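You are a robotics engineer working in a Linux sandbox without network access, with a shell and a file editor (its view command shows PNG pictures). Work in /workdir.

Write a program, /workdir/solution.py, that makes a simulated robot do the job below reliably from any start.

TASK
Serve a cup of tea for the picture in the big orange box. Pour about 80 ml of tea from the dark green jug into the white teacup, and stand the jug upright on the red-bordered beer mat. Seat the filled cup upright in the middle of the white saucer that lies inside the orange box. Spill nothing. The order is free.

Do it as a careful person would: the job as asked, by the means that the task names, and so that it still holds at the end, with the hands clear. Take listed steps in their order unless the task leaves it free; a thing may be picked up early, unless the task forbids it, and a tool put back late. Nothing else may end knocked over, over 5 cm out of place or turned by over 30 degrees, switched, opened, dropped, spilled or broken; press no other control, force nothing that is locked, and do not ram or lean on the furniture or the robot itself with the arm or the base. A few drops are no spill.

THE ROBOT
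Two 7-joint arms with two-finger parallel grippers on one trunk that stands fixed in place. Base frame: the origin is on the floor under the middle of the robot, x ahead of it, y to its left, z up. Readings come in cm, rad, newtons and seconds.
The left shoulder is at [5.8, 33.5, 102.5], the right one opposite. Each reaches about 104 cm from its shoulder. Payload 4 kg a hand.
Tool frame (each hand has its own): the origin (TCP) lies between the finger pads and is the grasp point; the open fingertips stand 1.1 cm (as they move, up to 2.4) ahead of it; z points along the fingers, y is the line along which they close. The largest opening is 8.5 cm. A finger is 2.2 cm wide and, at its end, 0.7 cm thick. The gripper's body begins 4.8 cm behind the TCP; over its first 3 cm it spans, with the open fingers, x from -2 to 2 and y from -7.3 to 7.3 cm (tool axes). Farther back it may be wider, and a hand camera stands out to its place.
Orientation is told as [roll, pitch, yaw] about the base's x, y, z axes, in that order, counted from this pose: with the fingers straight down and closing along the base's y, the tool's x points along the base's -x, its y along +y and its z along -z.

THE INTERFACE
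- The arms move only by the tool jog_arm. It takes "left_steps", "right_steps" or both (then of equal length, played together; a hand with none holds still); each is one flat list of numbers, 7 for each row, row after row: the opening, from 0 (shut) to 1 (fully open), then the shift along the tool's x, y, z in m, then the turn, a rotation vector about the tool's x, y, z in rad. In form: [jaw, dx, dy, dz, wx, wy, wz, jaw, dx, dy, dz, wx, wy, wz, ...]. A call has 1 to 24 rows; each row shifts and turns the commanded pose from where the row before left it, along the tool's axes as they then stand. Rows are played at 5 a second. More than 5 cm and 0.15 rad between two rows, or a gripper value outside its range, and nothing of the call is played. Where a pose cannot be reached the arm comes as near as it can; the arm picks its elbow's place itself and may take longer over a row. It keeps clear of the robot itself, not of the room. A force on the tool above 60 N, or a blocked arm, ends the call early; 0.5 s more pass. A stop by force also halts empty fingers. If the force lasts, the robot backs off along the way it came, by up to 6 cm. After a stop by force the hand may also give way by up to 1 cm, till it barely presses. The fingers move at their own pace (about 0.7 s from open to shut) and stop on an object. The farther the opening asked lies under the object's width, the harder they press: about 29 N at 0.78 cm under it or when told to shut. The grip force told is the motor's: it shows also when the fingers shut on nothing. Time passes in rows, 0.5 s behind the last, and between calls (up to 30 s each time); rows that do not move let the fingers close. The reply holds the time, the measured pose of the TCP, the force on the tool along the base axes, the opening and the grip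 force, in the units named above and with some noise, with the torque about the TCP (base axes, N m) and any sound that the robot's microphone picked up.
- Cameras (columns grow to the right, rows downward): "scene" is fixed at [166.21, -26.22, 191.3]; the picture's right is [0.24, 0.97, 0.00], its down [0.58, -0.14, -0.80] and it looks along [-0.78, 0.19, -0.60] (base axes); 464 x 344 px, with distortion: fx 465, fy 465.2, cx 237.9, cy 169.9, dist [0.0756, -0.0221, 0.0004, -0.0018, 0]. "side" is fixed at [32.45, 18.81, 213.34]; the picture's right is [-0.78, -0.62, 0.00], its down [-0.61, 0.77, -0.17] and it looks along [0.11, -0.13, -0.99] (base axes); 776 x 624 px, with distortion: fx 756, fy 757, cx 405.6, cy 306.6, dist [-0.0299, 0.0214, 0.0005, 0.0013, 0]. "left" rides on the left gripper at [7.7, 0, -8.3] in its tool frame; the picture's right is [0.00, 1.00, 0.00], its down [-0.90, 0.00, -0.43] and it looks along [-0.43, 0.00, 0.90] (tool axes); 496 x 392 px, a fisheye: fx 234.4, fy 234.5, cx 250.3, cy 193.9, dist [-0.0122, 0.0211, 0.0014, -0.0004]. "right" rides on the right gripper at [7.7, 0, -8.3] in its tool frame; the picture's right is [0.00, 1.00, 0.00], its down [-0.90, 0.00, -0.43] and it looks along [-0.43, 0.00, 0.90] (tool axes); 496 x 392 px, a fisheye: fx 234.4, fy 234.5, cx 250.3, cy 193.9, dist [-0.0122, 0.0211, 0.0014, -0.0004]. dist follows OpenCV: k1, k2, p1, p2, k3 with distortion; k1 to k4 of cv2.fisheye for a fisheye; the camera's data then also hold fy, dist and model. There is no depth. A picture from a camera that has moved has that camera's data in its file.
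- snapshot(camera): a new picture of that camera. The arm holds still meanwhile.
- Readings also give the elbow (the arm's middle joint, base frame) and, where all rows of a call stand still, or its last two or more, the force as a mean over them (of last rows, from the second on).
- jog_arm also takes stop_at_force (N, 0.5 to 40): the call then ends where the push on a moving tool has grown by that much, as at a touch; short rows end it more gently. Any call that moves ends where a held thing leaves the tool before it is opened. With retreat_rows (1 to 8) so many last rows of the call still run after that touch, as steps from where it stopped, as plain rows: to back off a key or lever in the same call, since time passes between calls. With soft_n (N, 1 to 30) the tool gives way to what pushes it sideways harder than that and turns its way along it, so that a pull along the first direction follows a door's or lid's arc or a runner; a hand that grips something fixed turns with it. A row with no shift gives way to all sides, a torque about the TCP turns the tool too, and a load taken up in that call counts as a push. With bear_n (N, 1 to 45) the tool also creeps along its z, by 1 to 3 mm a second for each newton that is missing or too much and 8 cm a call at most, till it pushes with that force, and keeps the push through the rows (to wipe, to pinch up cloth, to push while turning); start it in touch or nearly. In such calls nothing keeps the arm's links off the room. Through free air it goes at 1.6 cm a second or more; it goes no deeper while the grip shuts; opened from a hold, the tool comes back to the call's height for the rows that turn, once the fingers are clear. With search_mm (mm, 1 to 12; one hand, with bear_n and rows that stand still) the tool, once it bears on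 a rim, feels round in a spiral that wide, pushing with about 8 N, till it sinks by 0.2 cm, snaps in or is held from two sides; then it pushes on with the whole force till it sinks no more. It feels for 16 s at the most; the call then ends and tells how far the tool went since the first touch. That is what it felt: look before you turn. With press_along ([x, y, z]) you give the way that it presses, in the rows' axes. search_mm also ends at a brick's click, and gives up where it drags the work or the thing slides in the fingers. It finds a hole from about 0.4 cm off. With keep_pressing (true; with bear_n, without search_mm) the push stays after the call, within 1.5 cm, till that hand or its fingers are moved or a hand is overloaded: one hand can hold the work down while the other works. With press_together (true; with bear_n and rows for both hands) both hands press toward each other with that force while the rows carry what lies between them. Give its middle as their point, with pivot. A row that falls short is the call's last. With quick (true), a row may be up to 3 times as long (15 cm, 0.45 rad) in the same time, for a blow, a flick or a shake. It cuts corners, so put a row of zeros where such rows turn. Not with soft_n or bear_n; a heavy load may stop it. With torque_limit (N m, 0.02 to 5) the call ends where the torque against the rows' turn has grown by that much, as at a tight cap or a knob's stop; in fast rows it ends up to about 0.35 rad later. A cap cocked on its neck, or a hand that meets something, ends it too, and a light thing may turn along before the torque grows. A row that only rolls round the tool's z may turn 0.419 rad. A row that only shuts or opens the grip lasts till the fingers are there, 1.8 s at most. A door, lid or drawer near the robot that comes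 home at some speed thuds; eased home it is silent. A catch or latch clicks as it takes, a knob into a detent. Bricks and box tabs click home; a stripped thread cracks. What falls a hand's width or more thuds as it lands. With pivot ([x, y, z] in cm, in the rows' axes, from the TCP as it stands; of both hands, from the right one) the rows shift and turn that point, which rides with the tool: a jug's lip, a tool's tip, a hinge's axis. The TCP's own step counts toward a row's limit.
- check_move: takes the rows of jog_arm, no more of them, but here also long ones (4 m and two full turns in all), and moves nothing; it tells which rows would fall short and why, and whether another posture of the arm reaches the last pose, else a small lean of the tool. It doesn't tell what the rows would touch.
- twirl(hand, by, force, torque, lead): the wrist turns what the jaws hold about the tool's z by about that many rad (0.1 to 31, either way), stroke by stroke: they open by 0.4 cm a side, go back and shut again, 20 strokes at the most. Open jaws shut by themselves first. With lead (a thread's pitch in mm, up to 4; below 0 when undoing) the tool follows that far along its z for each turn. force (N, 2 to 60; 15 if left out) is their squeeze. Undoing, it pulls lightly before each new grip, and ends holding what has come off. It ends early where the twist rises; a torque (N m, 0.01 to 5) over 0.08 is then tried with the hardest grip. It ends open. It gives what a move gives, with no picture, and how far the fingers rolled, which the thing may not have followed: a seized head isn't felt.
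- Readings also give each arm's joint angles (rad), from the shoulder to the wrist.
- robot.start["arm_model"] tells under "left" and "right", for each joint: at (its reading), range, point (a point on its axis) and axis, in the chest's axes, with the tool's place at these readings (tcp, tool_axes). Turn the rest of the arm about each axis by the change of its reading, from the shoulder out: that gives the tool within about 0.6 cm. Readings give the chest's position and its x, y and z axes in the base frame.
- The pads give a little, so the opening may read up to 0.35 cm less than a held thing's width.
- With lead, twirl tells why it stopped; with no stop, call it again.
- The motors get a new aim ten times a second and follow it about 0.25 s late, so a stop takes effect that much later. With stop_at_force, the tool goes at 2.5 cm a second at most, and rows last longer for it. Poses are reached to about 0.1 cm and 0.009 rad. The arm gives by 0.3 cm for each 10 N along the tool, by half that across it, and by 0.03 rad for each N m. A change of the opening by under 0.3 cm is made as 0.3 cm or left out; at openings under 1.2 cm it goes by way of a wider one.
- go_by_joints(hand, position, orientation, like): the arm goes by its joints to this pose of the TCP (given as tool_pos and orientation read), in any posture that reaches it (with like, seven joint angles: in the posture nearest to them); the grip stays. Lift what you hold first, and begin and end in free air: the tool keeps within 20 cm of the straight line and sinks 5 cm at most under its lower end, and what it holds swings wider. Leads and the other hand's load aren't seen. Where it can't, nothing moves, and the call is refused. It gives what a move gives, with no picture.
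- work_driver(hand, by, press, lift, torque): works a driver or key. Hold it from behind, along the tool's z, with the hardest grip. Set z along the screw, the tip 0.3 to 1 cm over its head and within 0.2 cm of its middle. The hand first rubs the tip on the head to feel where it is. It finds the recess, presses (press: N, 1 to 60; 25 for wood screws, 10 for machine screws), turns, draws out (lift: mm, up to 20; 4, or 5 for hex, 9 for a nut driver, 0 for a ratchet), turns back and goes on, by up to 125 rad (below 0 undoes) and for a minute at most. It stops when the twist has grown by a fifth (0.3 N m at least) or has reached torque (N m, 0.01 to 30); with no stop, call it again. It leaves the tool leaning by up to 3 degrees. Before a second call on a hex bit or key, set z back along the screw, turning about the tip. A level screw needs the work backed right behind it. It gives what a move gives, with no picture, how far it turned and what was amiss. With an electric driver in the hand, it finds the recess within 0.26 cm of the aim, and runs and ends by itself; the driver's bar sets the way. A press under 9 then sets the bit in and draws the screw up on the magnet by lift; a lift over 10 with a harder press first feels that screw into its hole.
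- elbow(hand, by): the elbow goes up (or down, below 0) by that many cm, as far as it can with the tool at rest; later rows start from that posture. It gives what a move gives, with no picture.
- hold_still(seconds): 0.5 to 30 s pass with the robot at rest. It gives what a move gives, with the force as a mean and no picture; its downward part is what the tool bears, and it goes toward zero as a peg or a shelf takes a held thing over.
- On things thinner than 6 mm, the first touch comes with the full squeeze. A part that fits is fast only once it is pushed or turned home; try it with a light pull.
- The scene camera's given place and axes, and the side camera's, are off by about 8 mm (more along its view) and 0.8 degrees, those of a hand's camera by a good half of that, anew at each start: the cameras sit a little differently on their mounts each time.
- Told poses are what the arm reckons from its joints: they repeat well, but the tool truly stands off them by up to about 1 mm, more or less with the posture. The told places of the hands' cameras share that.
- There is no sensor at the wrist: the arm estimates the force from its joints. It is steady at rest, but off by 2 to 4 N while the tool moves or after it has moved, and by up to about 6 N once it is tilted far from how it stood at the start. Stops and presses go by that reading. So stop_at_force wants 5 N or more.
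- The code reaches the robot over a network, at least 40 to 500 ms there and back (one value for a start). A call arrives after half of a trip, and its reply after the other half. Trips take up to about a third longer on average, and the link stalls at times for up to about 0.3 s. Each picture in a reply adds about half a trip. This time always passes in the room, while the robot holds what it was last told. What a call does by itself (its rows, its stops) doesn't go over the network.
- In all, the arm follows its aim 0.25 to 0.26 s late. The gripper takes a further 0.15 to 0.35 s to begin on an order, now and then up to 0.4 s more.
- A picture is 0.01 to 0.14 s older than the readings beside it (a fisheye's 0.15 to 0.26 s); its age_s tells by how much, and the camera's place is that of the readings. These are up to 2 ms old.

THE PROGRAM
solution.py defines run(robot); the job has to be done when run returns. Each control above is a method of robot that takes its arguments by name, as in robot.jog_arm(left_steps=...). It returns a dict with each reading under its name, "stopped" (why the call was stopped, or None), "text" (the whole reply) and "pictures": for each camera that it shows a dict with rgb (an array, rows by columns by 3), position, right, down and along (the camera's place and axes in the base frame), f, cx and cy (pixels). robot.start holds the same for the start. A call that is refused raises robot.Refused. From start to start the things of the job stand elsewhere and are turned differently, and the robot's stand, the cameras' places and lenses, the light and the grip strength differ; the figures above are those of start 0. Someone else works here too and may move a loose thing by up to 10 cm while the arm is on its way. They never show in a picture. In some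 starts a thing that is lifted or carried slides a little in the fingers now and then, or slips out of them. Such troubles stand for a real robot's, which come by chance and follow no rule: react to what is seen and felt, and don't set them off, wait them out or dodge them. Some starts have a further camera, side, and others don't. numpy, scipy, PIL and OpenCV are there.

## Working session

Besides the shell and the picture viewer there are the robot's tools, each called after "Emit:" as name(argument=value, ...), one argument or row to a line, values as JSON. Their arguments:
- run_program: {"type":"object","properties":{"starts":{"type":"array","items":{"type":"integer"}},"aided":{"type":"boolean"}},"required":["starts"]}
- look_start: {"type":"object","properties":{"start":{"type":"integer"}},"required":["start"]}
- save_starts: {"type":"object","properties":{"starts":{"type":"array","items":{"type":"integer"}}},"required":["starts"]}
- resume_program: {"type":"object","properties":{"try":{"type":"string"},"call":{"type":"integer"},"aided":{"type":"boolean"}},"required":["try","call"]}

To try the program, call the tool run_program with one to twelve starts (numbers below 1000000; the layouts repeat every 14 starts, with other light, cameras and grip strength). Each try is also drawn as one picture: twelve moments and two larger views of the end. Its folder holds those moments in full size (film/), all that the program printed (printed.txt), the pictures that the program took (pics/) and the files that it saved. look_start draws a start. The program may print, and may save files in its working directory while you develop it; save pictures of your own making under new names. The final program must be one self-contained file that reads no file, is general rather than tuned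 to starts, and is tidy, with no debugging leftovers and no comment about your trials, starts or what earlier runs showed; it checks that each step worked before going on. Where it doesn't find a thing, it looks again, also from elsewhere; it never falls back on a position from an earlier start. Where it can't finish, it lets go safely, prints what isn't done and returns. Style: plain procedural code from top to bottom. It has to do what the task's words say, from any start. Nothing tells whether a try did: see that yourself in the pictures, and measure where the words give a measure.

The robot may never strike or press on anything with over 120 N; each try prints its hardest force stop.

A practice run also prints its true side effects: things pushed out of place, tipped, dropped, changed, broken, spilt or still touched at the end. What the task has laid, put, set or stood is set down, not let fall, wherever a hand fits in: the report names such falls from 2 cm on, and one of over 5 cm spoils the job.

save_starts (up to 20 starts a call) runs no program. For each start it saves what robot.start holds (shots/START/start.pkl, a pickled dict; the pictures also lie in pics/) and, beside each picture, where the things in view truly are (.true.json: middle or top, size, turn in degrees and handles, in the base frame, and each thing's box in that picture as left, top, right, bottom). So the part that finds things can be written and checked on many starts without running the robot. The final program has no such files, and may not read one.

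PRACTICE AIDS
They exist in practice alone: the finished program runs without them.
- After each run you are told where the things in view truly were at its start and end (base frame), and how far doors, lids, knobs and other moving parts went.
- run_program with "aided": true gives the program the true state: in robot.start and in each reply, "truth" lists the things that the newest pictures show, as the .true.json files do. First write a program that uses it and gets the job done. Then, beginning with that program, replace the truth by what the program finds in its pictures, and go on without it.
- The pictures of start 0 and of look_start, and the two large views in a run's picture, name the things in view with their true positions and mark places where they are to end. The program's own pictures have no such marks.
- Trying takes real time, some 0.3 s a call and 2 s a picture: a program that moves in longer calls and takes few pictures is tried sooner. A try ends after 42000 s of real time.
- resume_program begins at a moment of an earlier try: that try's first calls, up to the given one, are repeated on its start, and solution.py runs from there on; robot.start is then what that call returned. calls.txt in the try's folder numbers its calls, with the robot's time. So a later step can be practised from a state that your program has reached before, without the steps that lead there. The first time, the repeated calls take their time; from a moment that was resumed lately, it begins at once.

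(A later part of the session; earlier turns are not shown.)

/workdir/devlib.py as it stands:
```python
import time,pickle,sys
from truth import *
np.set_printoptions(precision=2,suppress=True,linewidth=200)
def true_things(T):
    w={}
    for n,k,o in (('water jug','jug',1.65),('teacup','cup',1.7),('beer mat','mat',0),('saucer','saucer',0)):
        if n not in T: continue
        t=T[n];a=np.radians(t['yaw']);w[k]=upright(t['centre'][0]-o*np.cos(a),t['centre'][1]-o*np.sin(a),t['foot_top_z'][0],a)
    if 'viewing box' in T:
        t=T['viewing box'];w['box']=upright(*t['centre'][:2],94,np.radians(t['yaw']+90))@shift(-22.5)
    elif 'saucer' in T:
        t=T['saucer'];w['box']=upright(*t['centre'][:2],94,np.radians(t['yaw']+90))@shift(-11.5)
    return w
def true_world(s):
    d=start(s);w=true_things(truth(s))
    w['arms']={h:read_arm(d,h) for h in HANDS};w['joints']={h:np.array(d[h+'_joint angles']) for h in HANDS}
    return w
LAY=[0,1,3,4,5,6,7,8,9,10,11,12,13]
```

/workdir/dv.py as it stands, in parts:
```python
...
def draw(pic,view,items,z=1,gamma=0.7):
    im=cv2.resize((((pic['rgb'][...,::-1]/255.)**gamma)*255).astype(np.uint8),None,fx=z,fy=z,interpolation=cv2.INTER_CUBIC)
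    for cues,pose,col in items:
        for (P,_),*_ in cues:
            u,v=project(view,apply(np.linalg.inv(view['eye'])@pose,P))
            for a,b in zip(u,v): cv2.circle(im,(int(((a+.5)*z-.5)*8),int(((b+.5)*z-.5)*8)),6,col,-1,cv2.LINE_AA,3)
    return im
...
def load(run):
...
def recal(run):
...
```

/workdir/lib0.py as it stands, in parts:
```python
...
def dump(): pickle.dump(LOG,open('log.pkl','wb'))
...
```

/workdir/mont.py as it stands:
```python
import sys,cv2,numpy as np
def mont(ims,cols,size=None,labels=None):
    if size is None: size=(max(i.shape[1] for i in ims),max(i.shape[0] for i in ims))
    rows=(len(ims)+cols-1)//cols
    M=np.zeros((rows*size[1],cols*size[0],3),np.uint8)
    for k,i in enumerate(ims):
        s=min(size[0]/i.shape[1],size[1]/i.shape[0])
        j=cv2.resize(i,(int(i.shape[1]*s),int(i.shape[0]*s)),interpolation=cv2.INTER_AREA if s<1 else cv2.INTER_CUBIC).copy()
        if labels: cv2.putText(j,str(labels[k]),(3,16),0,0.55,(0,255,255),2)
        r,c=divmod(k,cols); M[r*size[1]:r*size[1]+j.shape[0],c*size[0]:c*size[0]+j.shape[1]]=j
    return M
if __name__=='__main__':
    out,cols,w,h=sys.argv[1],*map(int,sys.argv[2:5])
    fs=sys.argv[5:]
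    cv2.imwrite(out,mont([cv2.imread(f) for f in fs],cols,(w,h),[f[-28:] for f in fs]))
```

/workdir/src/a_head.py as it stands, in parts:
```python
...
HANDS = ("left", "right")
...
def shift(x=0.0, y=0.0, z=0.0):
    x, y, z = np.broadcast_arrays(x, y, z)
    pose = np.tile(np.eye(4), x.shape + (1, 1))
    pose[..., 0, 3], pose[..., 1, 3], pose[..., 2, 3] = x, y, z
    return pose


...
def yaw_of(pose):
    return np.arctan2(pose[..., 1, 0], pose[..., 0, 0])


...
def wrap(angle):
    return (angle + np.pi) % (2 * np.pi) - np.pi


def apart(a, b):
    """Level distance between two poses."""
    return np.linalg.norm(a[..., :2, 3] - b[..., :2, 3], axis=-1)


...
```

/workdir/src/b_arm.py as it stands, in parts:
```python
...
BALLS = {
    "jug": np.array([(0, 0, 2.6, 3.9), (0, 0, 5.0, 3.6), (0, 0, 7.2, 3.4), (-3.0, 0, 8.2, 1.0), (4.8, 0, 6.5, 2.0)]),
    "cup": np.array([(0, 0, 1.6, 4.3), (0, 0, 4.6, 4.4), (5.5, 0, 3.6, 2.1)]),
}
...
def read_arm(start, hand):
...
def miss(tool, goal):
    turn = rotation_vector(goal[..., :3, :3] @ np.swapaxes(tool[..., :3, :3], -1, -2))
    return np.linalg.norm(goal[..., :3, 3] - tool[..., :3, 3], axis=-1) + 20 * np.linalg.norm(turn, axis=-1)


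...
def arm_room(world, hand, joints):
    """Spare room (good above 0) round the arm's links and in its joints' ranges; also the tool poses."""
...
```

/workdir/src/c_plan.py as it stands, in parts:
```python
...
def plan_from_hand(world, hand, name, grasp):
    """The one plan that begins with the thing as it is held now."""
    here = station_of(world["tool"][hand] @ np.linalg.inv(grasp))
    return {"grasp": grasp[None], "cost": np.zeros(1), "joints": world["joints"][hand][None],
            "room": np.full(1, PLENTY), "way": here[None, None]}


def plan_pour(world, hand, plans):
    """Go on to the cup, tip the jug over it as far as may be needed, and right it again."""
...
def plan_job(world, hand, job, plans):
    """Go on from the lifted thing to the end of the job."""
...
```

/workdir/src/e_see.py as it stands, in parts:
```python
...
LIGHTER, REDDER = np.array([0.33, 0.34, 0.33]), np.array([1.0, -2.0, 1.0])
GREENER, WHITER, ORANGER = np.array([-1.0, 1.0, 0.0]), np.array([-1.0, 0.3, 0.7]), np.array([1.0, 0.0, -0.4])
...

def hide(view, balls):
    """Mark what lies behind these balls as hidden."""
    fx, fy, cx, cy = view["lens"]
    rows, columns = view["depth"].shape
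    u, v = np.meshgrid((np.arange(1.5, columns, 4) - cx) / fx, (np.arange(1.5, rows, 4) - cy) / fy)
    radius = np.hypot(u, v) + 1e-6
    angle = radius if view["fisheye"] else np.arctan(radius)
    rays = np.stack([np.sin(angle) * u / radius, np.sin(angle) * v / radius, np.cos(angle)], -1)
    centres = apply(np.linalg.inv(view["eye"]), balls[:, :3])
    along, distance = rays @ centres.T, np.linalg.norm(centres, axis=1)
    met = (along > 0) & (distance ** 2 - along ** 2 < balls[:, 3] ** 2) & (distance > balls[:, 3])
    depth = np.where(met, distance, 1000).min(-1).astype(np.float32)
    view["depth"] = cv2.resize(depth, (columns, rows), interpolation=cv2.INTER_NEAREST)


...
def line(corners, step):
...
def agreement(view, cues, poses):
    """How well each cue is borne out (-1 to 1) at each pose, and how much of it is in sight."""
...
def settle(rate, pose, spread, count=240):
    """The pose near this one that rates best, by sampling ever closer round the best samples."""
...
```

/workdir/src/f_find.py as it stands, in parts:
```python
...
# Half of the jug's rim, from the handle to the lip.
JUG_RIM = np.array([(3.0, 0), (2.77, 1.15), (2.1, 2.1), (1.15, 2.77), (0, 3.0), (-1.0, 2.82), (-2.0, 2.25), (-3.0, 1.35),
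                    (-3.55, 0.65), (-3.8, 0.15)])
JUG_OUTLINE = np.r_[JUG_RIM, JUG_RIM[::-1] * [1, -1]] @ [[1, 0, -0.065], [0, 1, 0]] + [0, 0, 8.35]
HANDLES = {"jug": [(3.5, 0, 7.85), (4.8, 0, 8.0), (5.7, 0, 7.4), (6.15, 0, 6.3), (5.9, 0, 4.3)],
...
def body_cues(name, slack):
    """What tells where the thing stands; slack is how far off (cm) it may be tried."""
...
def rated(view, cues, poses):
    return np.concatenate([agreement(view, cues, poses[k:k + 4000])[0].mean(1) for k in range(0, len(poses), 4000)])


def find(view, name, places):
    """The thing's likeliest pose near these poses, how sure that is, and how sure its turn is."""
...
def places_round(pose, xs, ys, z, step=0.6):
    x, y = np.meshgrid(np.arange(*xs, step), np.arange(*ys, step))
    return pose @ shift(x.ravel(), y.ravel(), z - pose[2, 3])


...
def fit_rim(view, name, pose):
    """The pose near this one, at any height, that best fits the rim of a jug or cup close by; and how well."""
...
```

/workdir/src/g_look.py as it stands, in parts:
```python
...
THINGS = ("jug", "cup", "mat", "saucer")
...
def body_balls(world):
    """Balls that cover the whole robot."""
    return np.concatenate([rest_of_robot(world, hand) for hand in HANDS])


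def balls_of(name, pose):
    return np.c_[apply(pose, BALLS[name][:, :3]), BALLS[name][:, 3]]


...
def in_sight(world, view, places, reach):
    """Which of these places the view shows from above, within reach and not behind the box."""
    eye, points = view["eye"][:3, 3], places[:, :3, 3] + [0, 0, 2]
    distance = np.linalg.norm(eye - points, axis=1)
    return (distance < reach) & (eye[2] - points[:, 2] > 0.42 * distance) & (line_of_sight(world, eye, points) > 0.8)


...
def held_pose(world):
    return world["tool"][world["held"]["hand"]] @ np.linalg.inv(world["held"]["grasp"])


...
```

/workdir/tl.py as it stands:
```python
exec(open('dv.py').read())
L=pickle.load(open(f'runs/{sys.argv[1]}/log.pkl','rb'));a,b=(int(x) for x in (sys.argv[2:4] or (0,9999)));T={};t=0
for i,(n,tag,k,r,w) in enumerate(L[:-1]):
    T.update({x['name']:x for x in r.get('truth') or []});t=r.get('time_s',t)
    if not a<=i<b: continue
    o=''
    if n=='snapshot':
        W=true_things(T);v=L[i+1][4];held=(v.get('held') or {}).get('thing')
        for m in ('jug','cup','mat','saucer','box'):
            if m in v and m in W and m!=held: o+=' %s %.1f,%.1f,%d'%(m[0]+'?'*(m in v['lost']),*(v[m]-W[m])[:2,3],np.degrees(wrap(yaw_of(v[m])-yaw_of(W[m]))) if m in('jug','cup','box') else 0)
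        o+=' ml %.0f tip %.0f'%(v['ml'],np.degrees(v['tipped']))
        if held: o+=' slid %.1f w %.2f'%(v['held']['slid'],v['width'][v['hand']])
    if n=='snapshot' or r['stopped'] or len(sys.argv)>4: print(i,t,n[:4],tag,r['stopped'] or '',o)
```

View /workdir/my/a.png

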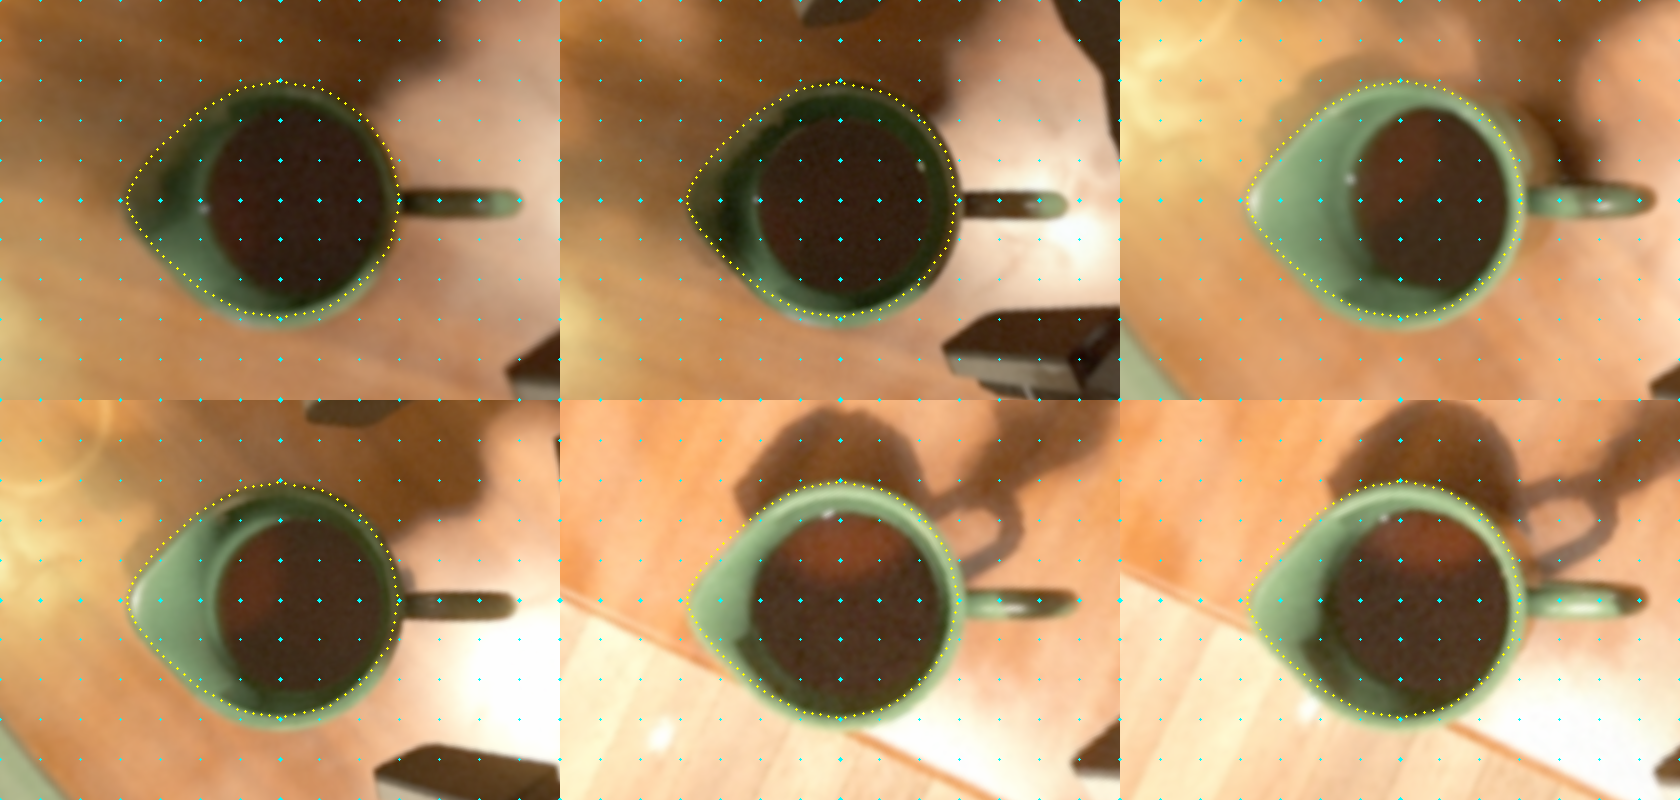

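```bash
cd /workdir && python - <<'E'
s=open('src/f_find.py').read()
a=s.index('JUG_RIM = ');b=s.index('JUG_OUTLINE =')
s=s[:a]+'''JUG_RIM = np.array([(3.06, 0), (2.83, 1.18), (2.16, 2.17), (1.18, 2.85), (0, 3.09), (-1.0, 2.9), (-2.0, 2.3),
                    (-3.0, 1.37), (-3.55, 0.65), (-3.8, 0.15)])
'''+s[b:]
open('src/f_find.py','w').write(s)
s=open('src/e_see.py').read()
s=s.replace('''def hide(view, balls):
    """Mark what lies behind these balls as hidden."""''','''def hide(view, balls):
    """The view with what lies behind these balls marked as hidden."""''')
s=s.replace('''    view["depth"] = cv2.resize(depth, (columns, rows), interpolation=cv2.INTER_NEAREST)''','''    return dict(view, depth=cv2.resize(depth, (columns, rows), interpolation=cv2.INTER_NEAREST))''')
open('src/e_see.py','w').write(s)
E
cat > s1.py <<'E'
# true and false scores -> my/s1_RUN.pkl
exec(open('dv.py').read())
for run in sys.argv[1:]:
    R=[];last=None
    for i,tag,v,p,w,a,W in recal(run):
        if last is not None and miss(last,v['eye'])<2: continue
        last=v['eye'];held=(w['held'] or {}).get('thing');w['box']=a['box']
        balls=np.r_[body_balls(w),balls_of(held,held_pose(w))] if held else body_balls(w)
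        v1=hide(v,balls);v2=hide(v,np.concatenate([balls]+[balls_of(o,W[o]) for o in BALLS if o in W and o!=held]))
        for n in THINGS:
            if n==held or n not in W: continue
            u=v1 if n in BALLS else v2;t=W[n];d=np.linalg.norm(t[:3,3]-v['eye'][:3,3]);r=dict(run=run,i=i,tag=tag,n=n,d=d,held=held,up=(v['eye']-t)[2,3]/d)
            r['seen']=agreement(u,body_cues(n,.35),t[None])[1].min()*in_sight(w,u,t[None],62)[0]
            if r['seen']>.3:
                pose,r['sc'],r['ts']=find(u,n,places_round(shift(*t[:3,3]),(-1.3,1.3),(-1.3,1.3),t[2,3]));r['err']=apart(pose,t);r['yaw']=np.degrees(wrap(yaw_of(pose)-yaw_of(t)))
            P=places_round(shift(*t[:3,3]),(-13,13),(-13,13),t[2,3]);P=P[in_sight(w,u,P,62)&(apart(P,t)>4)]
            if len(P):
                pose,sc,_=find(u,n,P)
                if apart(pose,t)>2.5: r['false']=sc;r['fseen']=agreement(u,body_cues(n,.35),pose[None])[1].min();r['fd']=apart(pose,t)
            R.append(r)
    pickle.dump(R,open(f'my/s1_{run}.pkl','wb'))
E
cat > s2.py <<'E'
import pickle,glob,numpy as np,sys
np.set_printoptions(precision=2,suppress=True,linewidth=200)
R=sum([pickle.load(open(f,'rb')) for f in glob.glob(f'my/s1_{sys.argv[1]}*.pkl')],[])
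q=lambda x:np.percentile(x,[0,3,10,50,90,97,100]) if len(x) else ''
for n in ('jug','cup','mat','saucer'):
    X=[r for r in R if r['n']==n];print(n)
    for lo,hi in ((.9,2),(.6,.9),(.3,.6)):
        for d0,d1 in ((0,32),(32,62)):
            Y=[r for r in X if lo<r['seen']<=hi and d0<r['d']<=d1]
            if Y: print('  seen>%.1f d<%d n=%d'%(lo,d1,len(Y)),'sc',q([r['sc'] for r in Y]),'err',np.percentile([r['err'] for r in Y],[50,90,100]))
    for lo,hi in ((.85,2),(-1,.85)):
        Y=[r for r in X if 'false' in r and lo<r['fseen']<=hi];print('  false seen>%.1f n=%d'%(lo,len(Y)),q([r['false'] for r in Y]))
    if n in('jug','cup'):
        for lo,hi in ((0,.2),(.2,.3),(.3,.4),(.4,1)):
            Y=[r for r in X if r['seen']>.6 and lo<r['ts']<=hi];print('  turn>%.1f n=%d'%(lo,len(Y)),q([abs(r['yaw']) for r in Y]))
E
export OMP_NUM_THREADS=1; time (python s1.py 016_start4 016_start7 & python s1.py 016_start5; wait); python s2.py 016
```

```text
jug
  seen>0.9 d<32 n=56 sc [0.28 0.32 0.37 0.47 0.57 0.58 0.58] err [0.17 0.31 0.38]
  seen>0.9 d<62 n=6 sc [0.32 0.32 0.34 0.53 0.55 0.56 0.56] err [0.29 0.41 0.42]
  seen>0.6 d<32 n=3 sc [0.47 0.48 0.49 0.54 0.56 0.56 0.56] err [0.3  0.53 0.59]
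  seen>0.6 d<62 n=3 sc [0.41 0.41 0.41 0.41 0.52 0.54 0.54] err [0.26 0.49 0.54]
  false seen>0.8 n=30 [0.16 0.16 0.18 0.2  0.24 0.27 0.27]
  false seen>-1.0 n=45 [0.   0.01 0.1  0.17 0.34 0.36 0.37]
  turn>0.0 n=0 
  turn>0.2 n=1 [111.5 111.5 111.5 111.5 111.5 111.5 111.5]
  turn>0.3 n=5 [0.5  0.56 0.7  3.   4.6  4.88 5.  ]
  turn>0.4 n=62 [0.   0.   0.05 1.25 3.   3.5  5.  ]
cup
  seen>0.9 d<32 n=92 sc [0.38 0.47 0.49 0.55 0.63 0.65 0.66] err [0.2  0.26 0.44]
  seen>0.9 d<62 n=7 sc [0.39 0.4  0.4  0.49 0.54 0.55 0.56] err [0.21 0.34 0.39]
  seen>0.6 d<32 n=52 sc [0.13 0.4  0.48 0.61 0.7  0.72 0.73] err [0.25 0.38 0.5 ]
  seen>0.6 d<62 n=4 sc [0.24 0.26 0.29 0.43 0.5  0.5  0.51] err [0.49 0.6  0.63]
  seen>0.3 d<32 n=15 sc [0.39 0.4  0.42 0.51 0.59 0.61 0.63] err [0.38 0.46 0.56]
  false seen>0.8 n=20 [0.06 0.06 0.07 0.09 0.12 0.12 0.12]
  false seen>-1.0 n=252 [0.   0.   0.03 0.1  0.14 0.15 0.22]
  turn>0.0 n=0 
  turn>0.2 n=8 [  2.     2.31   3.05  12.   136.45 156.78 165.5 ]
  turn>0.3 n=12 [0.5 0.5 0.5 0.5 2.  3.  3.5]
  turn>0.4 n=135 [0.5 0.5 0.5 1.  2.5 3.5 5. ]
mat
  seen>0.9 d<32 n=44 sc [0.59 0.6  0.65 0.68 0.75 0.82 0.84] err [0.13 0.36 0.67]
  seen>0.9 d<62 n=29 sc [0.49 0.51 0.56 0.66 0.74 0.76 0.77] err [0.37 0.63 0.92]
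  seen>0.6 d<32 n=10 sc [0.42 0.47 0.58 0.64 0.81 0.82 0.83] err [0.2  0.59 0.96]
  seen>0.6 d<62 n=7 sc [0.55 0.56 0.57 0.68 0.74 0.78 0.79] err [0.35 0.51 0.52]
  seen>0.3 d<32 n=36 sc [0.53 0.55 0.6  0.69 0.81 0.82 0.83] err [0.15 0.21 0.67]
  seen>0.3 d<62 n=11 sc [0.28 0.3  0.34 0.62 0.76 0.79 0.8 ] err [0.38 1.06 1.08]
  false seen>0.8 n=49 [0.17 0.18 0.19 0.25 0.3  0.32 0.35]
  false seen>-1.0 n=177 [0.   0.11 0.16 0.25 0.33 0.37 0.39]
saucer
  seen>0.9 d<32 n=3 sc [0.7  0.7  0.71 0.74 0.74 0.74 0.74] err [0.22 0.22 0.22]
  false seen>0.8 n=2 [0.22 0.22 0.23 0.28 0.32 0.33 0.33]
  false seen>-1.0 n=0 
real	1m44.163s
user	2m54.149s
sys	0m2.466s
```

```bash
cd /workdir && cat runs/016_start4/printed.txt | cut -c1-200; OMP_NUM_THREADS=1 python tl.py 016_start4 0 200 | cut -c1-150 | awk 'NR<16 || /pick|put|survey/' | head -48
```

```text
left move jug None
left move cup None
right pour jug mat
the jug does not stand as it did
left pour jug None
the other arm is in the way
right pour jug None
right pour jug mat
no way on with the jug
right pour jug mat
right pour jug mat
it found no way there; nothing moved
left move cup None
right pour jug mat
end 0.0 {'thing': 'jug', 'use': 'pour', 'onto': 'mat'}
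calls 303 pics 87 real 2399
12 30.4 snap survey/look_at   j 0.1,-0.6,-1 c 0.6,-0.4,-135 m 0.4,-0.4,0 b 1.4,-1.5,0 ml 0 tip 0
25 64.5 snap survey/look_at   j 0.1,-0.6,-1 c 0.6,-0.4,-135 m 0.4,-0.4,0 s 0.3,0.0,0 b 0.6,-0.6,0 ml 0 tip 0
32 95.4 snap pick   j -0.1,-0.2,0 c 0.4,-0.1,0 m -0.1,-0.1,0 s 0.3,0.0,0 b 0.6,-0.6,0 ml 0 tip 0
35 100.5 snap pick   j -0.1,-0.2,0 c 0.5,-0.0,0 m 0.1,0.1,0 s 0.3,0.0,0 b 0.6,-0.6,0 ml 0 tip 0
38 105.9 snap pick   c 0.5,-0.0,0 m 0.1,0.1,0 s 0.3,0.0,0 b 0.6,-0.6,0 ml 0 tip 0 slid 0.0 w 6.49
40 108.1 snap carry   c 0.8,0.0,0 m 0.0,0.2,0 s 0.3,0.0,0 b 0.6,-0.6,0 ml 0 tip 0 slid 0.0 w 6.49
42 110.9 snap carry   c 0.8,0.0,0 m 0.1,0.2,0 s 0.3,0.0,0 b 0.6,-0.6,0 ml 0 tip 0 slid 0.0 w 6.49
44 116.1 jog_ put/set_down stopped in row 14 (left hand): the force on the tool changed by as much as was asked; the commanded pose now lies on the ro
47 121.1 snap put   j -0.1,-0.1,-2 c 0.8,0.0,0 m 0.1,-0.0,0 s 0.3,0.0,0 b 0.6,-0.6,0 ml 0 tip 0
49 134.7 snap pick   j -0.9,-0.3,-2 c -0.1,-0.3,1 m 0.1,-0.6,0 s 0.3,0.0,0 b 0.6,-0.6,0 ml 0 tip 0
52 141.1 snap pick   j -0.9,-0.3,-2 c -0.0,-0.2,-1 m 0.1,-0.4,0 s 0.3,0.0,0 b 0.6,-0.6,0 ml 0 tip 0
55 146.5 snap pick   j -0.9,-0.3,-2 m 0.1,-0.3,0 s 0.3,0.0,0 b 0.6,-0.6,0 ml 0 tip 0 slid 0.0 w 7.96
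57 148.6 snap carry   j -0.9,-0.3,-2 m 0.0,-0.4,0 s 0.3,0.0,0 b 0.6,-0.6,0 ml 0 tip 0 slid 0.0 w 7.96
59 151.6 snap carry   j -0.9,-0.3,-2 m 0.1,-0.4,0 s 0.3,0.0,0 b 0.6,-0.6,0 ml 0 tip 0 slid 0.0 w 7.96
61 157.8 jog_ put/set_down stopped in row 15 (left hand): the force on the tool changed by as much as was asked; the commanded pose now lies on the ro
64 163.3 snap put   j -0.5,-0.1,114 c -0.0,-0.3,1 m 0.1,-0.4,0 s 0.3,0.0,0 b 0.6,-0.6,0 ml 0 tip 0
78 201.2 snap pick   j -0.1,-0.0,0 c -0.0,-0.3,1 m -0.1,0.7,0 s 0.3,0.0,0 b 0.6,-0.6,0 ml 0 tip 0
94 245.9 snap pick   j -0.1,-0.4,0 c 0.3,0.0,-1 m 0.1,0.5,0 s 0.3,0.0,0 b 0.6,-0.6,0 ml 0 tip 0
97 251.0 snap pick   j -0.2,-0.1,-2 c 0.3,0.1,-1 m 0.1,0.5,0 s 0.3,0.0,0 b 0.6,-0.6,0 ml 0 tip 0
100 256.4 snap pick   c 0.3,0.0,0 m 0.0,0.5,0 s 0.3,0.0,0 b 0.6,-0.6,0 ml 0 tip 0 slid 0.0 w 6.39
162 369.5 jog_ put/set_down stopped in row 16 (right hand): the force on the tool changed by as much as was asked; the commanded pose now lies on the 
165 374.5 snap put   j -0.2,-0.1,-1 c 0.1,-0.0,0 m -0.1,1.0,0 s 0.3,0.0,0 b 0.6,-0.6,0 ml 0 tip 86
167 380.6 snap pick   j -0.2,-0.0,-1 c 0.1,-0.0,0 m -0.1,1.1,0 s 0.3,0.0,0 b 0.6,-0.6,0 ml 0 tip 86
170 386.0 snap pick   j -0.1,-0.1,-1 c 0.1,-0.0,0 m 0.1,1.0,0 s 0.3,0.0,0 b 0.6,-0.6,0 ml 0 tip 86
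173 391.8 snap pick   c 0.1,-0.0,0 m 0.1,1.0,0 s 0.3,0.0,0 b 0.6,-0.6,0 ml 0 tip 86 slid 0.0 w 6.44
181 408.1 snap survey/look_at   j -0.1,0.2,2 c 0.1,-0.0,0 m 0.1,1.0,0 s 0.3,0.0,0 b 0.6,-0.7,0 ml 0 tip 86
187 422.8 snap pick   j -0.2,-0.1,0 c 0.1,-0.0,0 m 0.3,0.8,0 s 0.3,0.0,0 b 0.6,-0.7,0 ml 0 tip 86
190 428.6 snap pick   j -0.1,-0.2,-1 c 0.1,-0.0,0 m 0.4,0.8,0 s 0.3,0.0,0 b 0.6,-0.7,0 ml 0 tip 86
193 434.5 snap pick   c 0.1,-0.0,0 m 0.4,0.8,0 s 0.3,0.0,0 b 0.6,-0.7,0 ml 0 tip 86 slid 0.0 w 6.44
```

```bash
cd /workdir && cat > d1.py <<'E'
exec(open('dv.py').read())
L=pickle.load(open('runs/016_start4/log.pkl','rb'));arms={h:read_arm(L[0][3],h) for h in HANDS}
for i in list(range(76,82))+list(range(174,181))+list(range(222,234)):
    n,tag,k,r,w=L[i];print(i,n[:5],tag,k.get('hand',''),np.array(k.get('like',[])),'->',np.array(r.get((k.get('hand') or w['hand'])+'_joint angles',[])))
w=dict(L[176][4],arms=arms);h='right';job=dict(thing='jug',use='pour',onto='mat')
for m in (0.2,-.7,-2,-4):
    loose=dict(w,margin=m);p=plan_from_hand(w,h,'jug',w['held']['grasp']);p1=plan_pour(loose,h,p);print(m,len(p1['room']),p1['room'].round(1),len(plan_job(loose,h,job,p)['room']))
print(arm_room(w,h,w['joints'][h][None])[0],w['joints'][h],arms[h]['low'],arms[h]['high'])
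E
OMP_NUM_THREADS=1 python d1.py; grep -n "refus\|found no" runs/016_start4/calls.txt | cut -c1-300
```

```text
76 go_by pick/travel/swing right [ 0.63  0.05  0.5   1.64 -0.32  0.81 -0.04] -> [ 0.51  0.05  0.37  1.64 -0.31  0.81 -0.05]
77 go_by pick/travel/swing right [ 1.11  0.07  0.85  1.86 -0.1   0.66  0.07] -> [ 1.04  0.07  0.78  1.86 -0.09  0.65  0.06]
78 snaps pick  [] -> []
79 go_by take_turn/park/travel/swing right [ 0.85  0.21  0.55  1.46 -0.24  0.41  0.42] -> [ 0.82  0.21  0.52  1.45 -0.2   0.41  0.39]
80 go_by take_turn/park/travel/swing right [ 0.26  0.12  0.47  1.22 -0.15  0.55  0.23] -> [ 0.29  0.12  0.49  1.22 -0.15  0.55  0.23]
81 go_by take_turn/park/travel/swing right [-0.3   0.03  0.42  0.99 -0.09  0.68  0.06] -> [-0.21  0.02  0.51  0.99 -0.08  0.68  0.05]
174 jog_a pick  [] -> [ 0.56  0.25  0.24  1.92  0.15  0.33 -0.3 ]
175 snaps carry  [] -> []
176 jog_a let_go/set_down  [] -> [ 0.57  0.27  0.24  1.95  0.15  0.28 -0.3 ]
177 jog_a let_go/set_down/set_jaw  [] -> [ 0.57  0.27  0.24  1.95  0.15  0.28 -0.3 ]
178 jog_a let_go  [] -> [ 0.56  0.17  0.21  1.78  0.13  0.54 -0.26]
179 go_by survey/look_at/travel/swing right [ 0.37  0.04  0.07  1.63  0.04  0.91 -0.08] -> [ 0.49  0.03  0.2   1.63  0.03  0.92 -0.07]
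180 go_by survey/look_at/travel/swing right [ 0.19 -0.1  -0.07  1.48 -0.05  1.28  0.09] -> [ 0.22 -0.1  -0.04  1.49 -0.04  1.28  0.08]
222 jog_a put  [] -> [-1.69 -0.23 -1.35  1.85 -0.04  0.91 -0.43]
223 snaps put  [] -> []
224 go_by pick/travel/swing right [-1.29 -0.23 -1.19  1.52 -0.1   1.11 -0.32] -> [-1.27 -0.21 -1.19  1.52 -0.07  1.11 -0.35]
225 go_by pick/travel/swing right [-0.89 -0.22 -1.03  1.19 -0.16  1.31 -0.22] -> [-0.91 -0.23 -1.04  1.18 -0.17  1.32 -0.21]
226 go_by pick/travel/swing right [-0.36 -0.3  -0.9   1.07 -0.26  1.1  -0.33] -> [-0.36 -0.29 -0.91  1.06 -0.26  1.1  -0.33]
227 go_by take_turn/park/travel/swing right [-0.75 -0.22 -0.69  1.04 -0.22  1.14 -0.42] -> [-0.77 -0.22 -0.7   1.04 -0.24  1.14 -0.41]
228 go_by take_turn/park/travel/swing right [-1.14 -0.15 -0.48  1.02 -0.18  1.17 -0.51] -> [-1.16 -0.15 -0.48  1.02 -0.2   1.18 -0.5 ]
229 go_by take_turn/park/travel/swing right [-1.61 -0.38 -0.31  1.09  0.04  1.34 -0.46] -> [-1.57 -0.37 -0.3   1.09  0.08  1.34 -0.48]
230 go_by take_turn/park/travel/swing right [-2.07 -0.61 -0.14  1.17  0.29  1.51 -0.43] -> [-2.04 -0.6  -0.15  1.16  0.32  1.52 -0.45]
231 go_by take_turn/park/travel/swing right [-2.42 -0.4  -0.08  1.36  0.16  1.63 -0.39] -> [-2.42 -0.4  -0.08  1.36  0.16  1.63 -0.4 ]
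232 go_by take_turn/park/travel/swing right [-2.8  -0.2   0.    1.55  0.    1.75 -0.33] -> [-2.8  -0.2   0.    1.55  0.    1.75 -0.33]
233 go_by pick/travel/swing left [-1.5  -0.06 -0.27  1.54  0.14  1.36  1.04] -> [-1.5  -0.07 -0.27  1.54  0.14  1.35  1.04]
0.2 1 [1.3] 0
-0.7 1 [1.3] 0
-2 2 [ 1.3 -0.8] 0
-4 3 [ 1.3 -0.8 -3.7] 1
[2.46] [ 0.56  0.25  0.24  1.92  0.15  0.33 -0.3 ] [-3.05 -2.2  -3.05  0.2  -3.05 -2.04 -3.05] [3.05 2.2  3.05 2.53 3.05 2.04 3.05]
```

```bash
cd /workdir && cat > c6.py <<'E'
exec(open('dv.py').read())
ims=[]
for run in sys.argv[1:]:
    S=[x for x in recal(run) if x[4]['held'] and x[4]['held']['thing']=='jug'][:34];O=[]
    g=S[0][4]['held']['grasp']
    for k,(i,tag,v,p,w,a,W) in enumerate(S):
        hp=v['tool']@np.linalg.inv(g);pose,sc=fit_rim(v,'jug',hp);O.append(np.r_[(np.linalg.inv(hp)@pose)[:3,3],sc,w['width'][v['hand']]])
        if k in(1,len(S)//2,len(S)-6): ims.append(draw(p,v,[([(line(JUG_OUTLINE,.25),)],pose,(0,255,255))],z=2)[:600,140:860])
    O=np.array(O);print(run);print(O.T.round(1)[:3]);print(O.T[3:,::2])
cv2.imwrite('my/a.png',mont(ims,3,(600,500)))
E
OMP_NUM_THREADS=1 python c6.py 016_start4 016_start5 016_start7
```

```text
016_start4
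[[ 0.2  0.1 -0.1 -0.2  0.  -0.2 -0.  -0.1  0.1  0.1  0.1  0.   0.1 -0.3 -0.1 -0.1 -0.   0.  -0.2 -0.  -0.  -0.1 -0.1 -0.1  0.1  0.1 -0.  -0.  -0.   0.5  0.4  0.4  0.4  0.7]
 [ 0.2  0.2  0.  -0.2 -0.  -0.2  0.1  0.1 -0.  -0.  -0.  -0.3 -0.  -0.2 -0.3 -0.3 -0.3 -0.3 -0.  -0.2 -0.2 -0.1 -0.1  0.1 -0.3 -0.3 -0.3 -0.2 -0.1  0.1  0.2  0.1  0.3  0.3]
 [-0.7 -0.8 -0.7 -0.5 -0.9 -0.4 -0.4 -0.3 -0.9 -0.9 -1.  -0.3 -1.  -0.7 -0.3 -0.3 -0.4 -0.5 -0.7 -0.5 -0.5 -0.6 -0.4 -0.3 -0.3 -0.4 -0.4 -0.4 -0.4  0.  -0.6  0.2 -0.2 -0.3]]
[[0.53 0.49 0.51 0.54 0.56 0.56 0.55 0.5  0.52 0.46 0.5  0.42 0.52 0.55 0.35 0.41 0.4 ]
 [6.49 6.49 6.39 6.39 6.39 6.39 6.39 6.39 6.39 6.39 6.39 6.39 6.39 6.39 6.44 6.44 6.44]]
016_start5
[[ 0.3  0.3  0.2  0.1  0.3  0.2  0.2  0.2  0.2  0.2  0.2  0.2  0.2  0.2  0.2  0.2  0.2  0.2  0.2  0.2  0.2  0.2  0.3  0.3  0.3  0.2  0.4  0.4  0.6  0.5  0.5  0.6  0.5  0.3]
 [ 0.1  0.1  0.1  0.  -0.1 -0.1 -0.1 -0.1 -0.1 -0.1 -0.1 -0.1 -0.1 -0.1 -0.1  0.1  0.1  0.1  0.1  0.1 -0.1  0.1 -0.1 -0.1 -0.1  0.3  0.3  0.3 -0.1  0.  -0.1 -0.1 -0.1  0.3]
 [-0.7 -0.8 -0.6 -0.5 -0.2 -0.2 -0.2 -0.2 -0.1 -0.2 -0.2 -0.2 -0.2 -0.2 -0.3  0.2  0.1  0.2  0.1  0.1 -0.2  0.2 -0.3 -0.3 -0.2 -0.2 -0.2 -0.2 -0.2 -0.3 -0.3 -0.3 -0.3 -0.6]]
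[[0.54 0.51 0.59 0.48 0.55 0.61 0.63 0.62 0.63 0.61 0.54 0.55 0.55 0.59 0.55 0.55 0.53]
 [6.36 6.36 6.36 6.36 6.36 6.36 6.36 6.36 6.36 6.36 6.36 6.36 6.36 6.36 6.36 6.36 6.36]]
016_start7
[[ 0.4  0.6  0.4  0.1  0.  -0.1 -0.1 -0.1 -0.2 -0.1 -0.1 -0.2 -0.2  0.2 -0.1  0.1  0.3  0.1 -0.   0.   0.   0.1  0.1  0.1  0.1  0.1  0.  -0.1 -0.1 -0.1 -0.  -0.   0.  -0.1]
 [ 0.3  0.2  0.2  0.2  0.2 -0.1 -0.1 -0.1 -0.1 -0.  -0.  -0.1 -0.2 -0.  -0.2 -0.1 -0.2 -0.2 -0.1 -0.  -0.  -0.2 -0.2 -0.2 -0.2 -0.2 -0.1 -0.2 -0.2 -0.1 -0.1 -0.1 -0.1 -0. ]
 [-0.2 -0.8 -0.8 -0.6 -1.1 -0.4 -0.5 -0.5 -0.6 -0.4 -0.4 -0.5 -0.4 -0.6 -0.6 -0.6 -0.3 -0.3 -0.3 -0.5 -0.5 -0.2 -0.3 -0.2 -0.2 -0.2 -0.4 -0.4 -0.4 -0.4 -0.5 -0.6 -0.6 -0.6]]
[[0.52 0.47 0.5  0.52 0.48 0.5  0.49 0.49 0.56 0.55 0.57 0.59 0.55 0.54 0.51 0.52 0.54]
 [6.52 6.52 6.52 6.52 6.52 6.52 6.52 6.52 6.52 6.52 6.52 6.52 6.52 6.52 6.52 6.52 6.48]]
```

View /workdir/my/a.png

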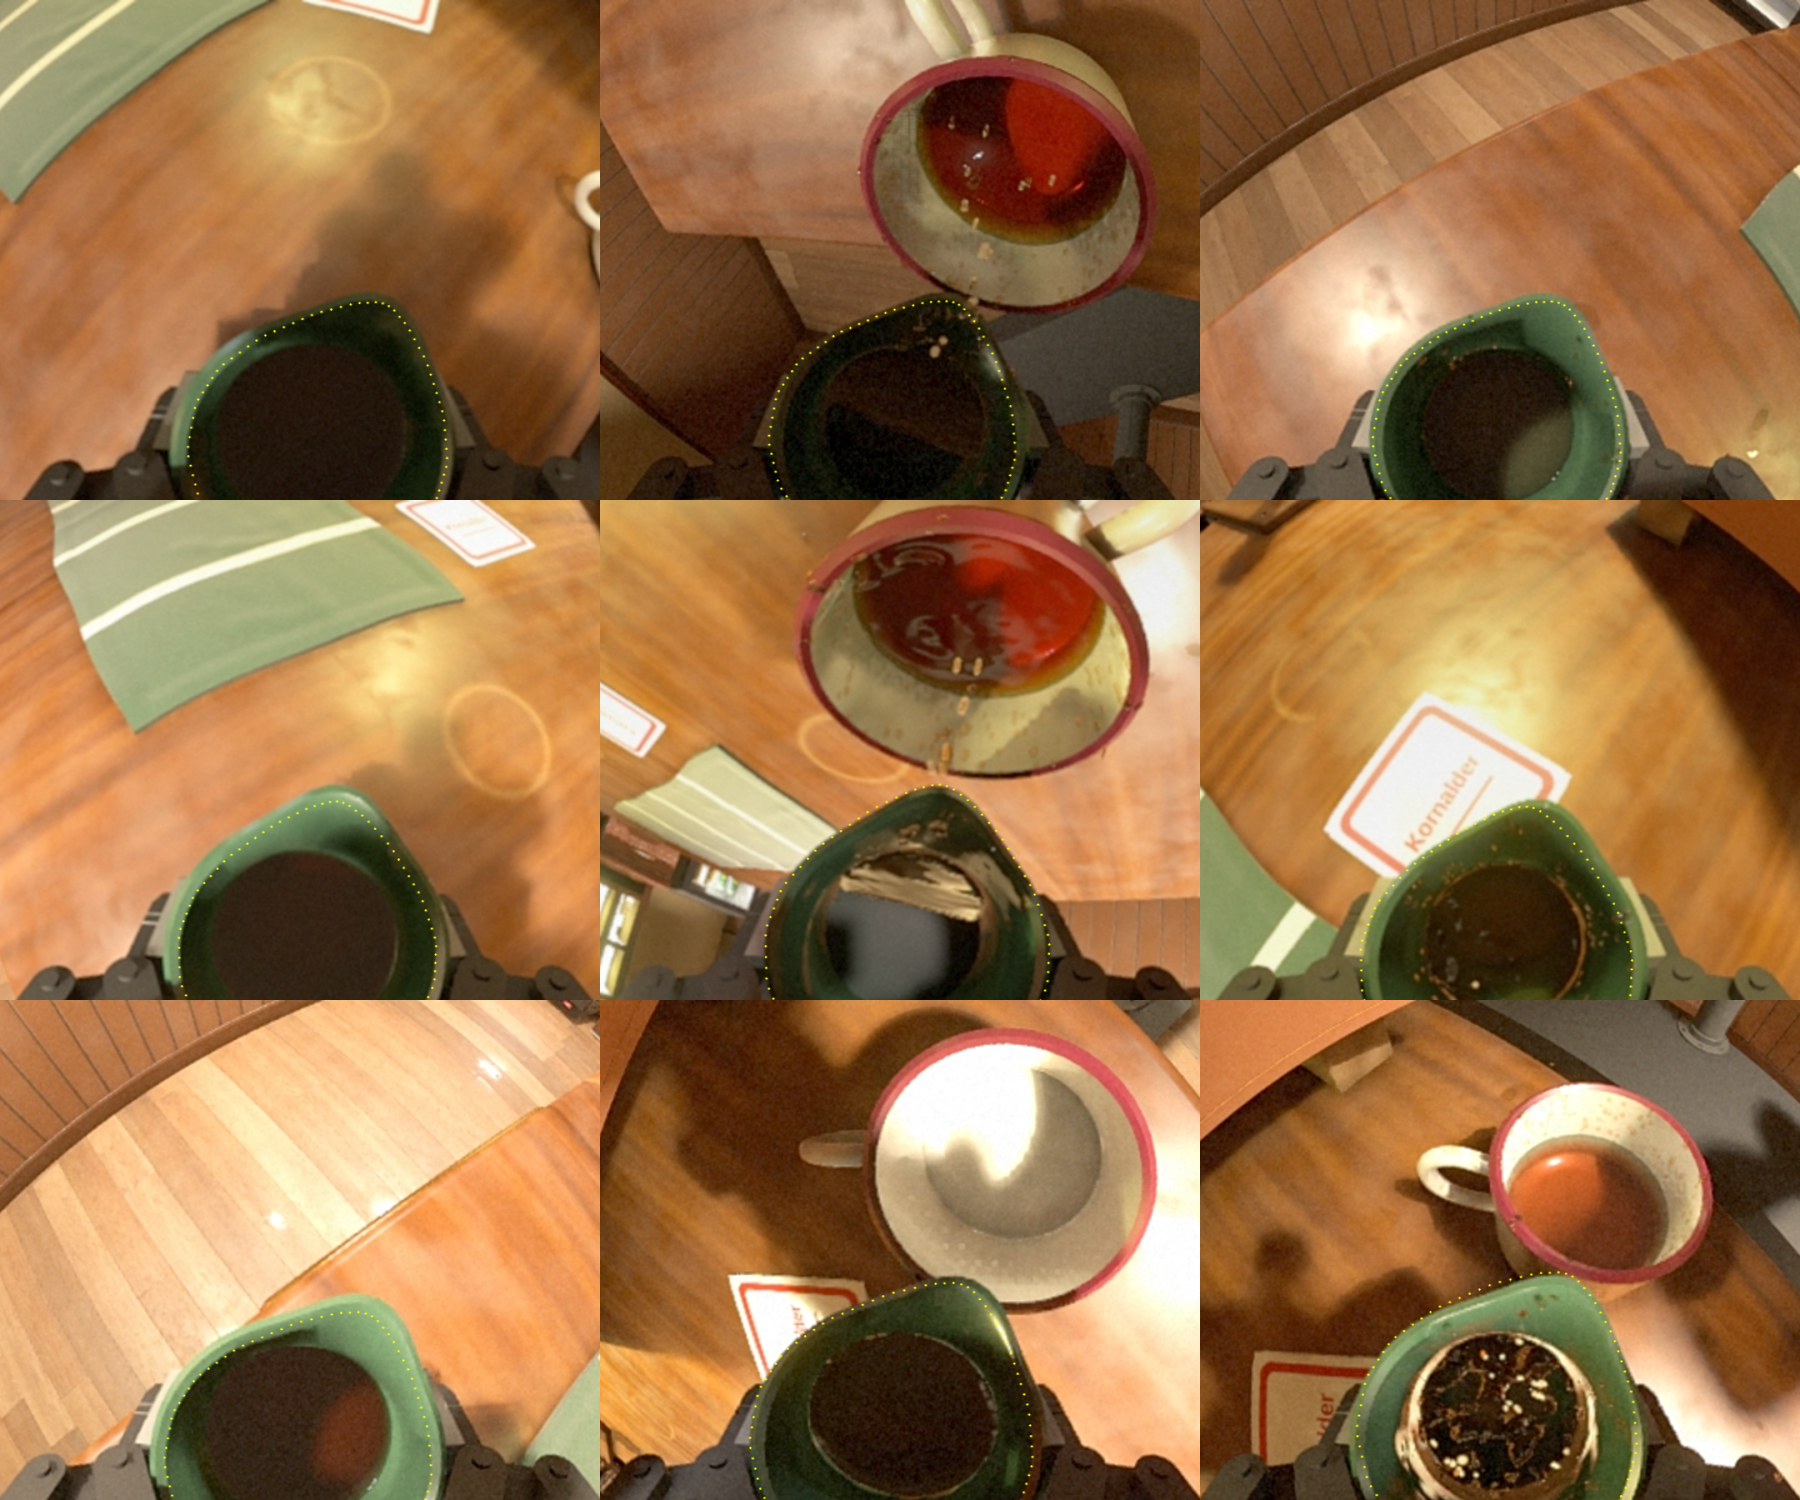

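```bash
cd /workdir && cat > c7.py <<'E'
exec(open('dv.py').read())
def fr(view,pose,mk):
    for slack, spread, count in ((0.3, 0.6, 400), (0.07, 0.15, 200)):
        cues=mk(line(JUG_OUTLINE[1:-1], 0.25),slack)
        pose = settle(lambda poses: rated(view, cues, poses), pose, [spread, spread, spread, 0, 0, 0], count)
    return pose, rated(view, cues, pose[None])[0]
M={'G':lambda o,s:[(o,-s,s,GREENER,.3)],'G.6':lambda o,s:[(o,-s,s,GREENER,.6)],'-R':lambda o,s:[(o,-s,s,-REDDER,.5)],'G+.2L':lambda o,s:[(o,-s,s,GREENER+.2*LIGHTER,.4)],'G wide':lambda o,s:[(o,-s,s,GREENER,.5),(o,-s-.15,s+.15,GREENER,.5)]}
D={run:[x for x in recal(run) if x[4]['held'] and x[4]['held']['thing']=='jug'] for run in sys.argv[1:]}
for m,mk in M.items():
  for run,S in D.items():
    S=S[8:30] if run.endswith('4') else S[:28];O=[];g=S[0][4]['held']['grasp']
    for k,(i,tag,v,p,w,a,W) in enumerate(S):
        hp=v['tool']@np.linalg.inv(g);pose,sc=fr(v,hp,mk);O.append(np.r_[(np.linalg.inv(hp)@pose)[:3,3],sc])
    O=np.array(O);print(m,run,np.median(O,0),np.ptp(O,axis=0),'min sc %.2f'%O[:,3].min())
E
OMP_NUM_THREADS=1 python c7.py 016_start4 016_start5 016_start7
```

```text
G 016_start4 [ 0.17 -0.14  0.06  0.4 ] [0.38 0.38 0.83 0.24] min sc 0.25
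G 016_start5 [0.17 0.09 0.1  0.45] [0.48 0.22 0.94 0.21] min sc 0.33
G 016_start7 [ 0.08 -0.1  -0.06  0.34] [0.53 0.49 1.39 0.24] min sc 0.21
G.6 016_start4 [ 0.18 -0.15  0.13  0.26] [0.39 0.37 0.83 0.17] min sc 0.16
G.6 016_start5 [0.18 0.08 0.12 0.3 ] [0.48 0.22 0.94 0.17] min sc 0.21
G.6 016_start7 [ 0.08 -0.1  -0.12  0.23] [0.54 0.5  1.39 0.19] min sc 0.13
-R 016_start4 [ 0.05 -0.11  0.26  0.35] [0.22 0.35 0.83 0.23] min sc 0.20
-R 016_start5 [ 0.2   0.08 -0.18  0.4 ] [0.44 0.36 0.58 0.21] min sc 0.27
-R 016_start7 [ 0.09 -0.16 -0.13  0.33] [0.52 0.65 1.9  0.23] min sc 0.18
G+.2L 016_start4 [ 0.09 -0.1   0.28  0.3 ] [0.43 0.28 0.68 0.25] min sc 0.14
G+.2L 016_start5 [0.17 0.08 0.07 0.35] [0.34 0.23 1.04 0.26] min sc 0.22
G+.2L 016_start7 [ 0.04 -0.12  0.07  0.27] [2.14 1.98 3.42 0.35] min sc 0.06
G wide 016_start4 [ 0.14 -0.16  0.06  0.36] [0.79 0.23 0.53 0.22] min sc 0.20
G wide 016_start5 [0.16 0.08 0.08 0.38] [0.45 0.24 0.91 0.16] min sc 0.29
G wide 016_start7 [ 0.01 -0.14 -0.21  0.31] [0.54 0.46 1.26 0.22] min sc 0.18
```

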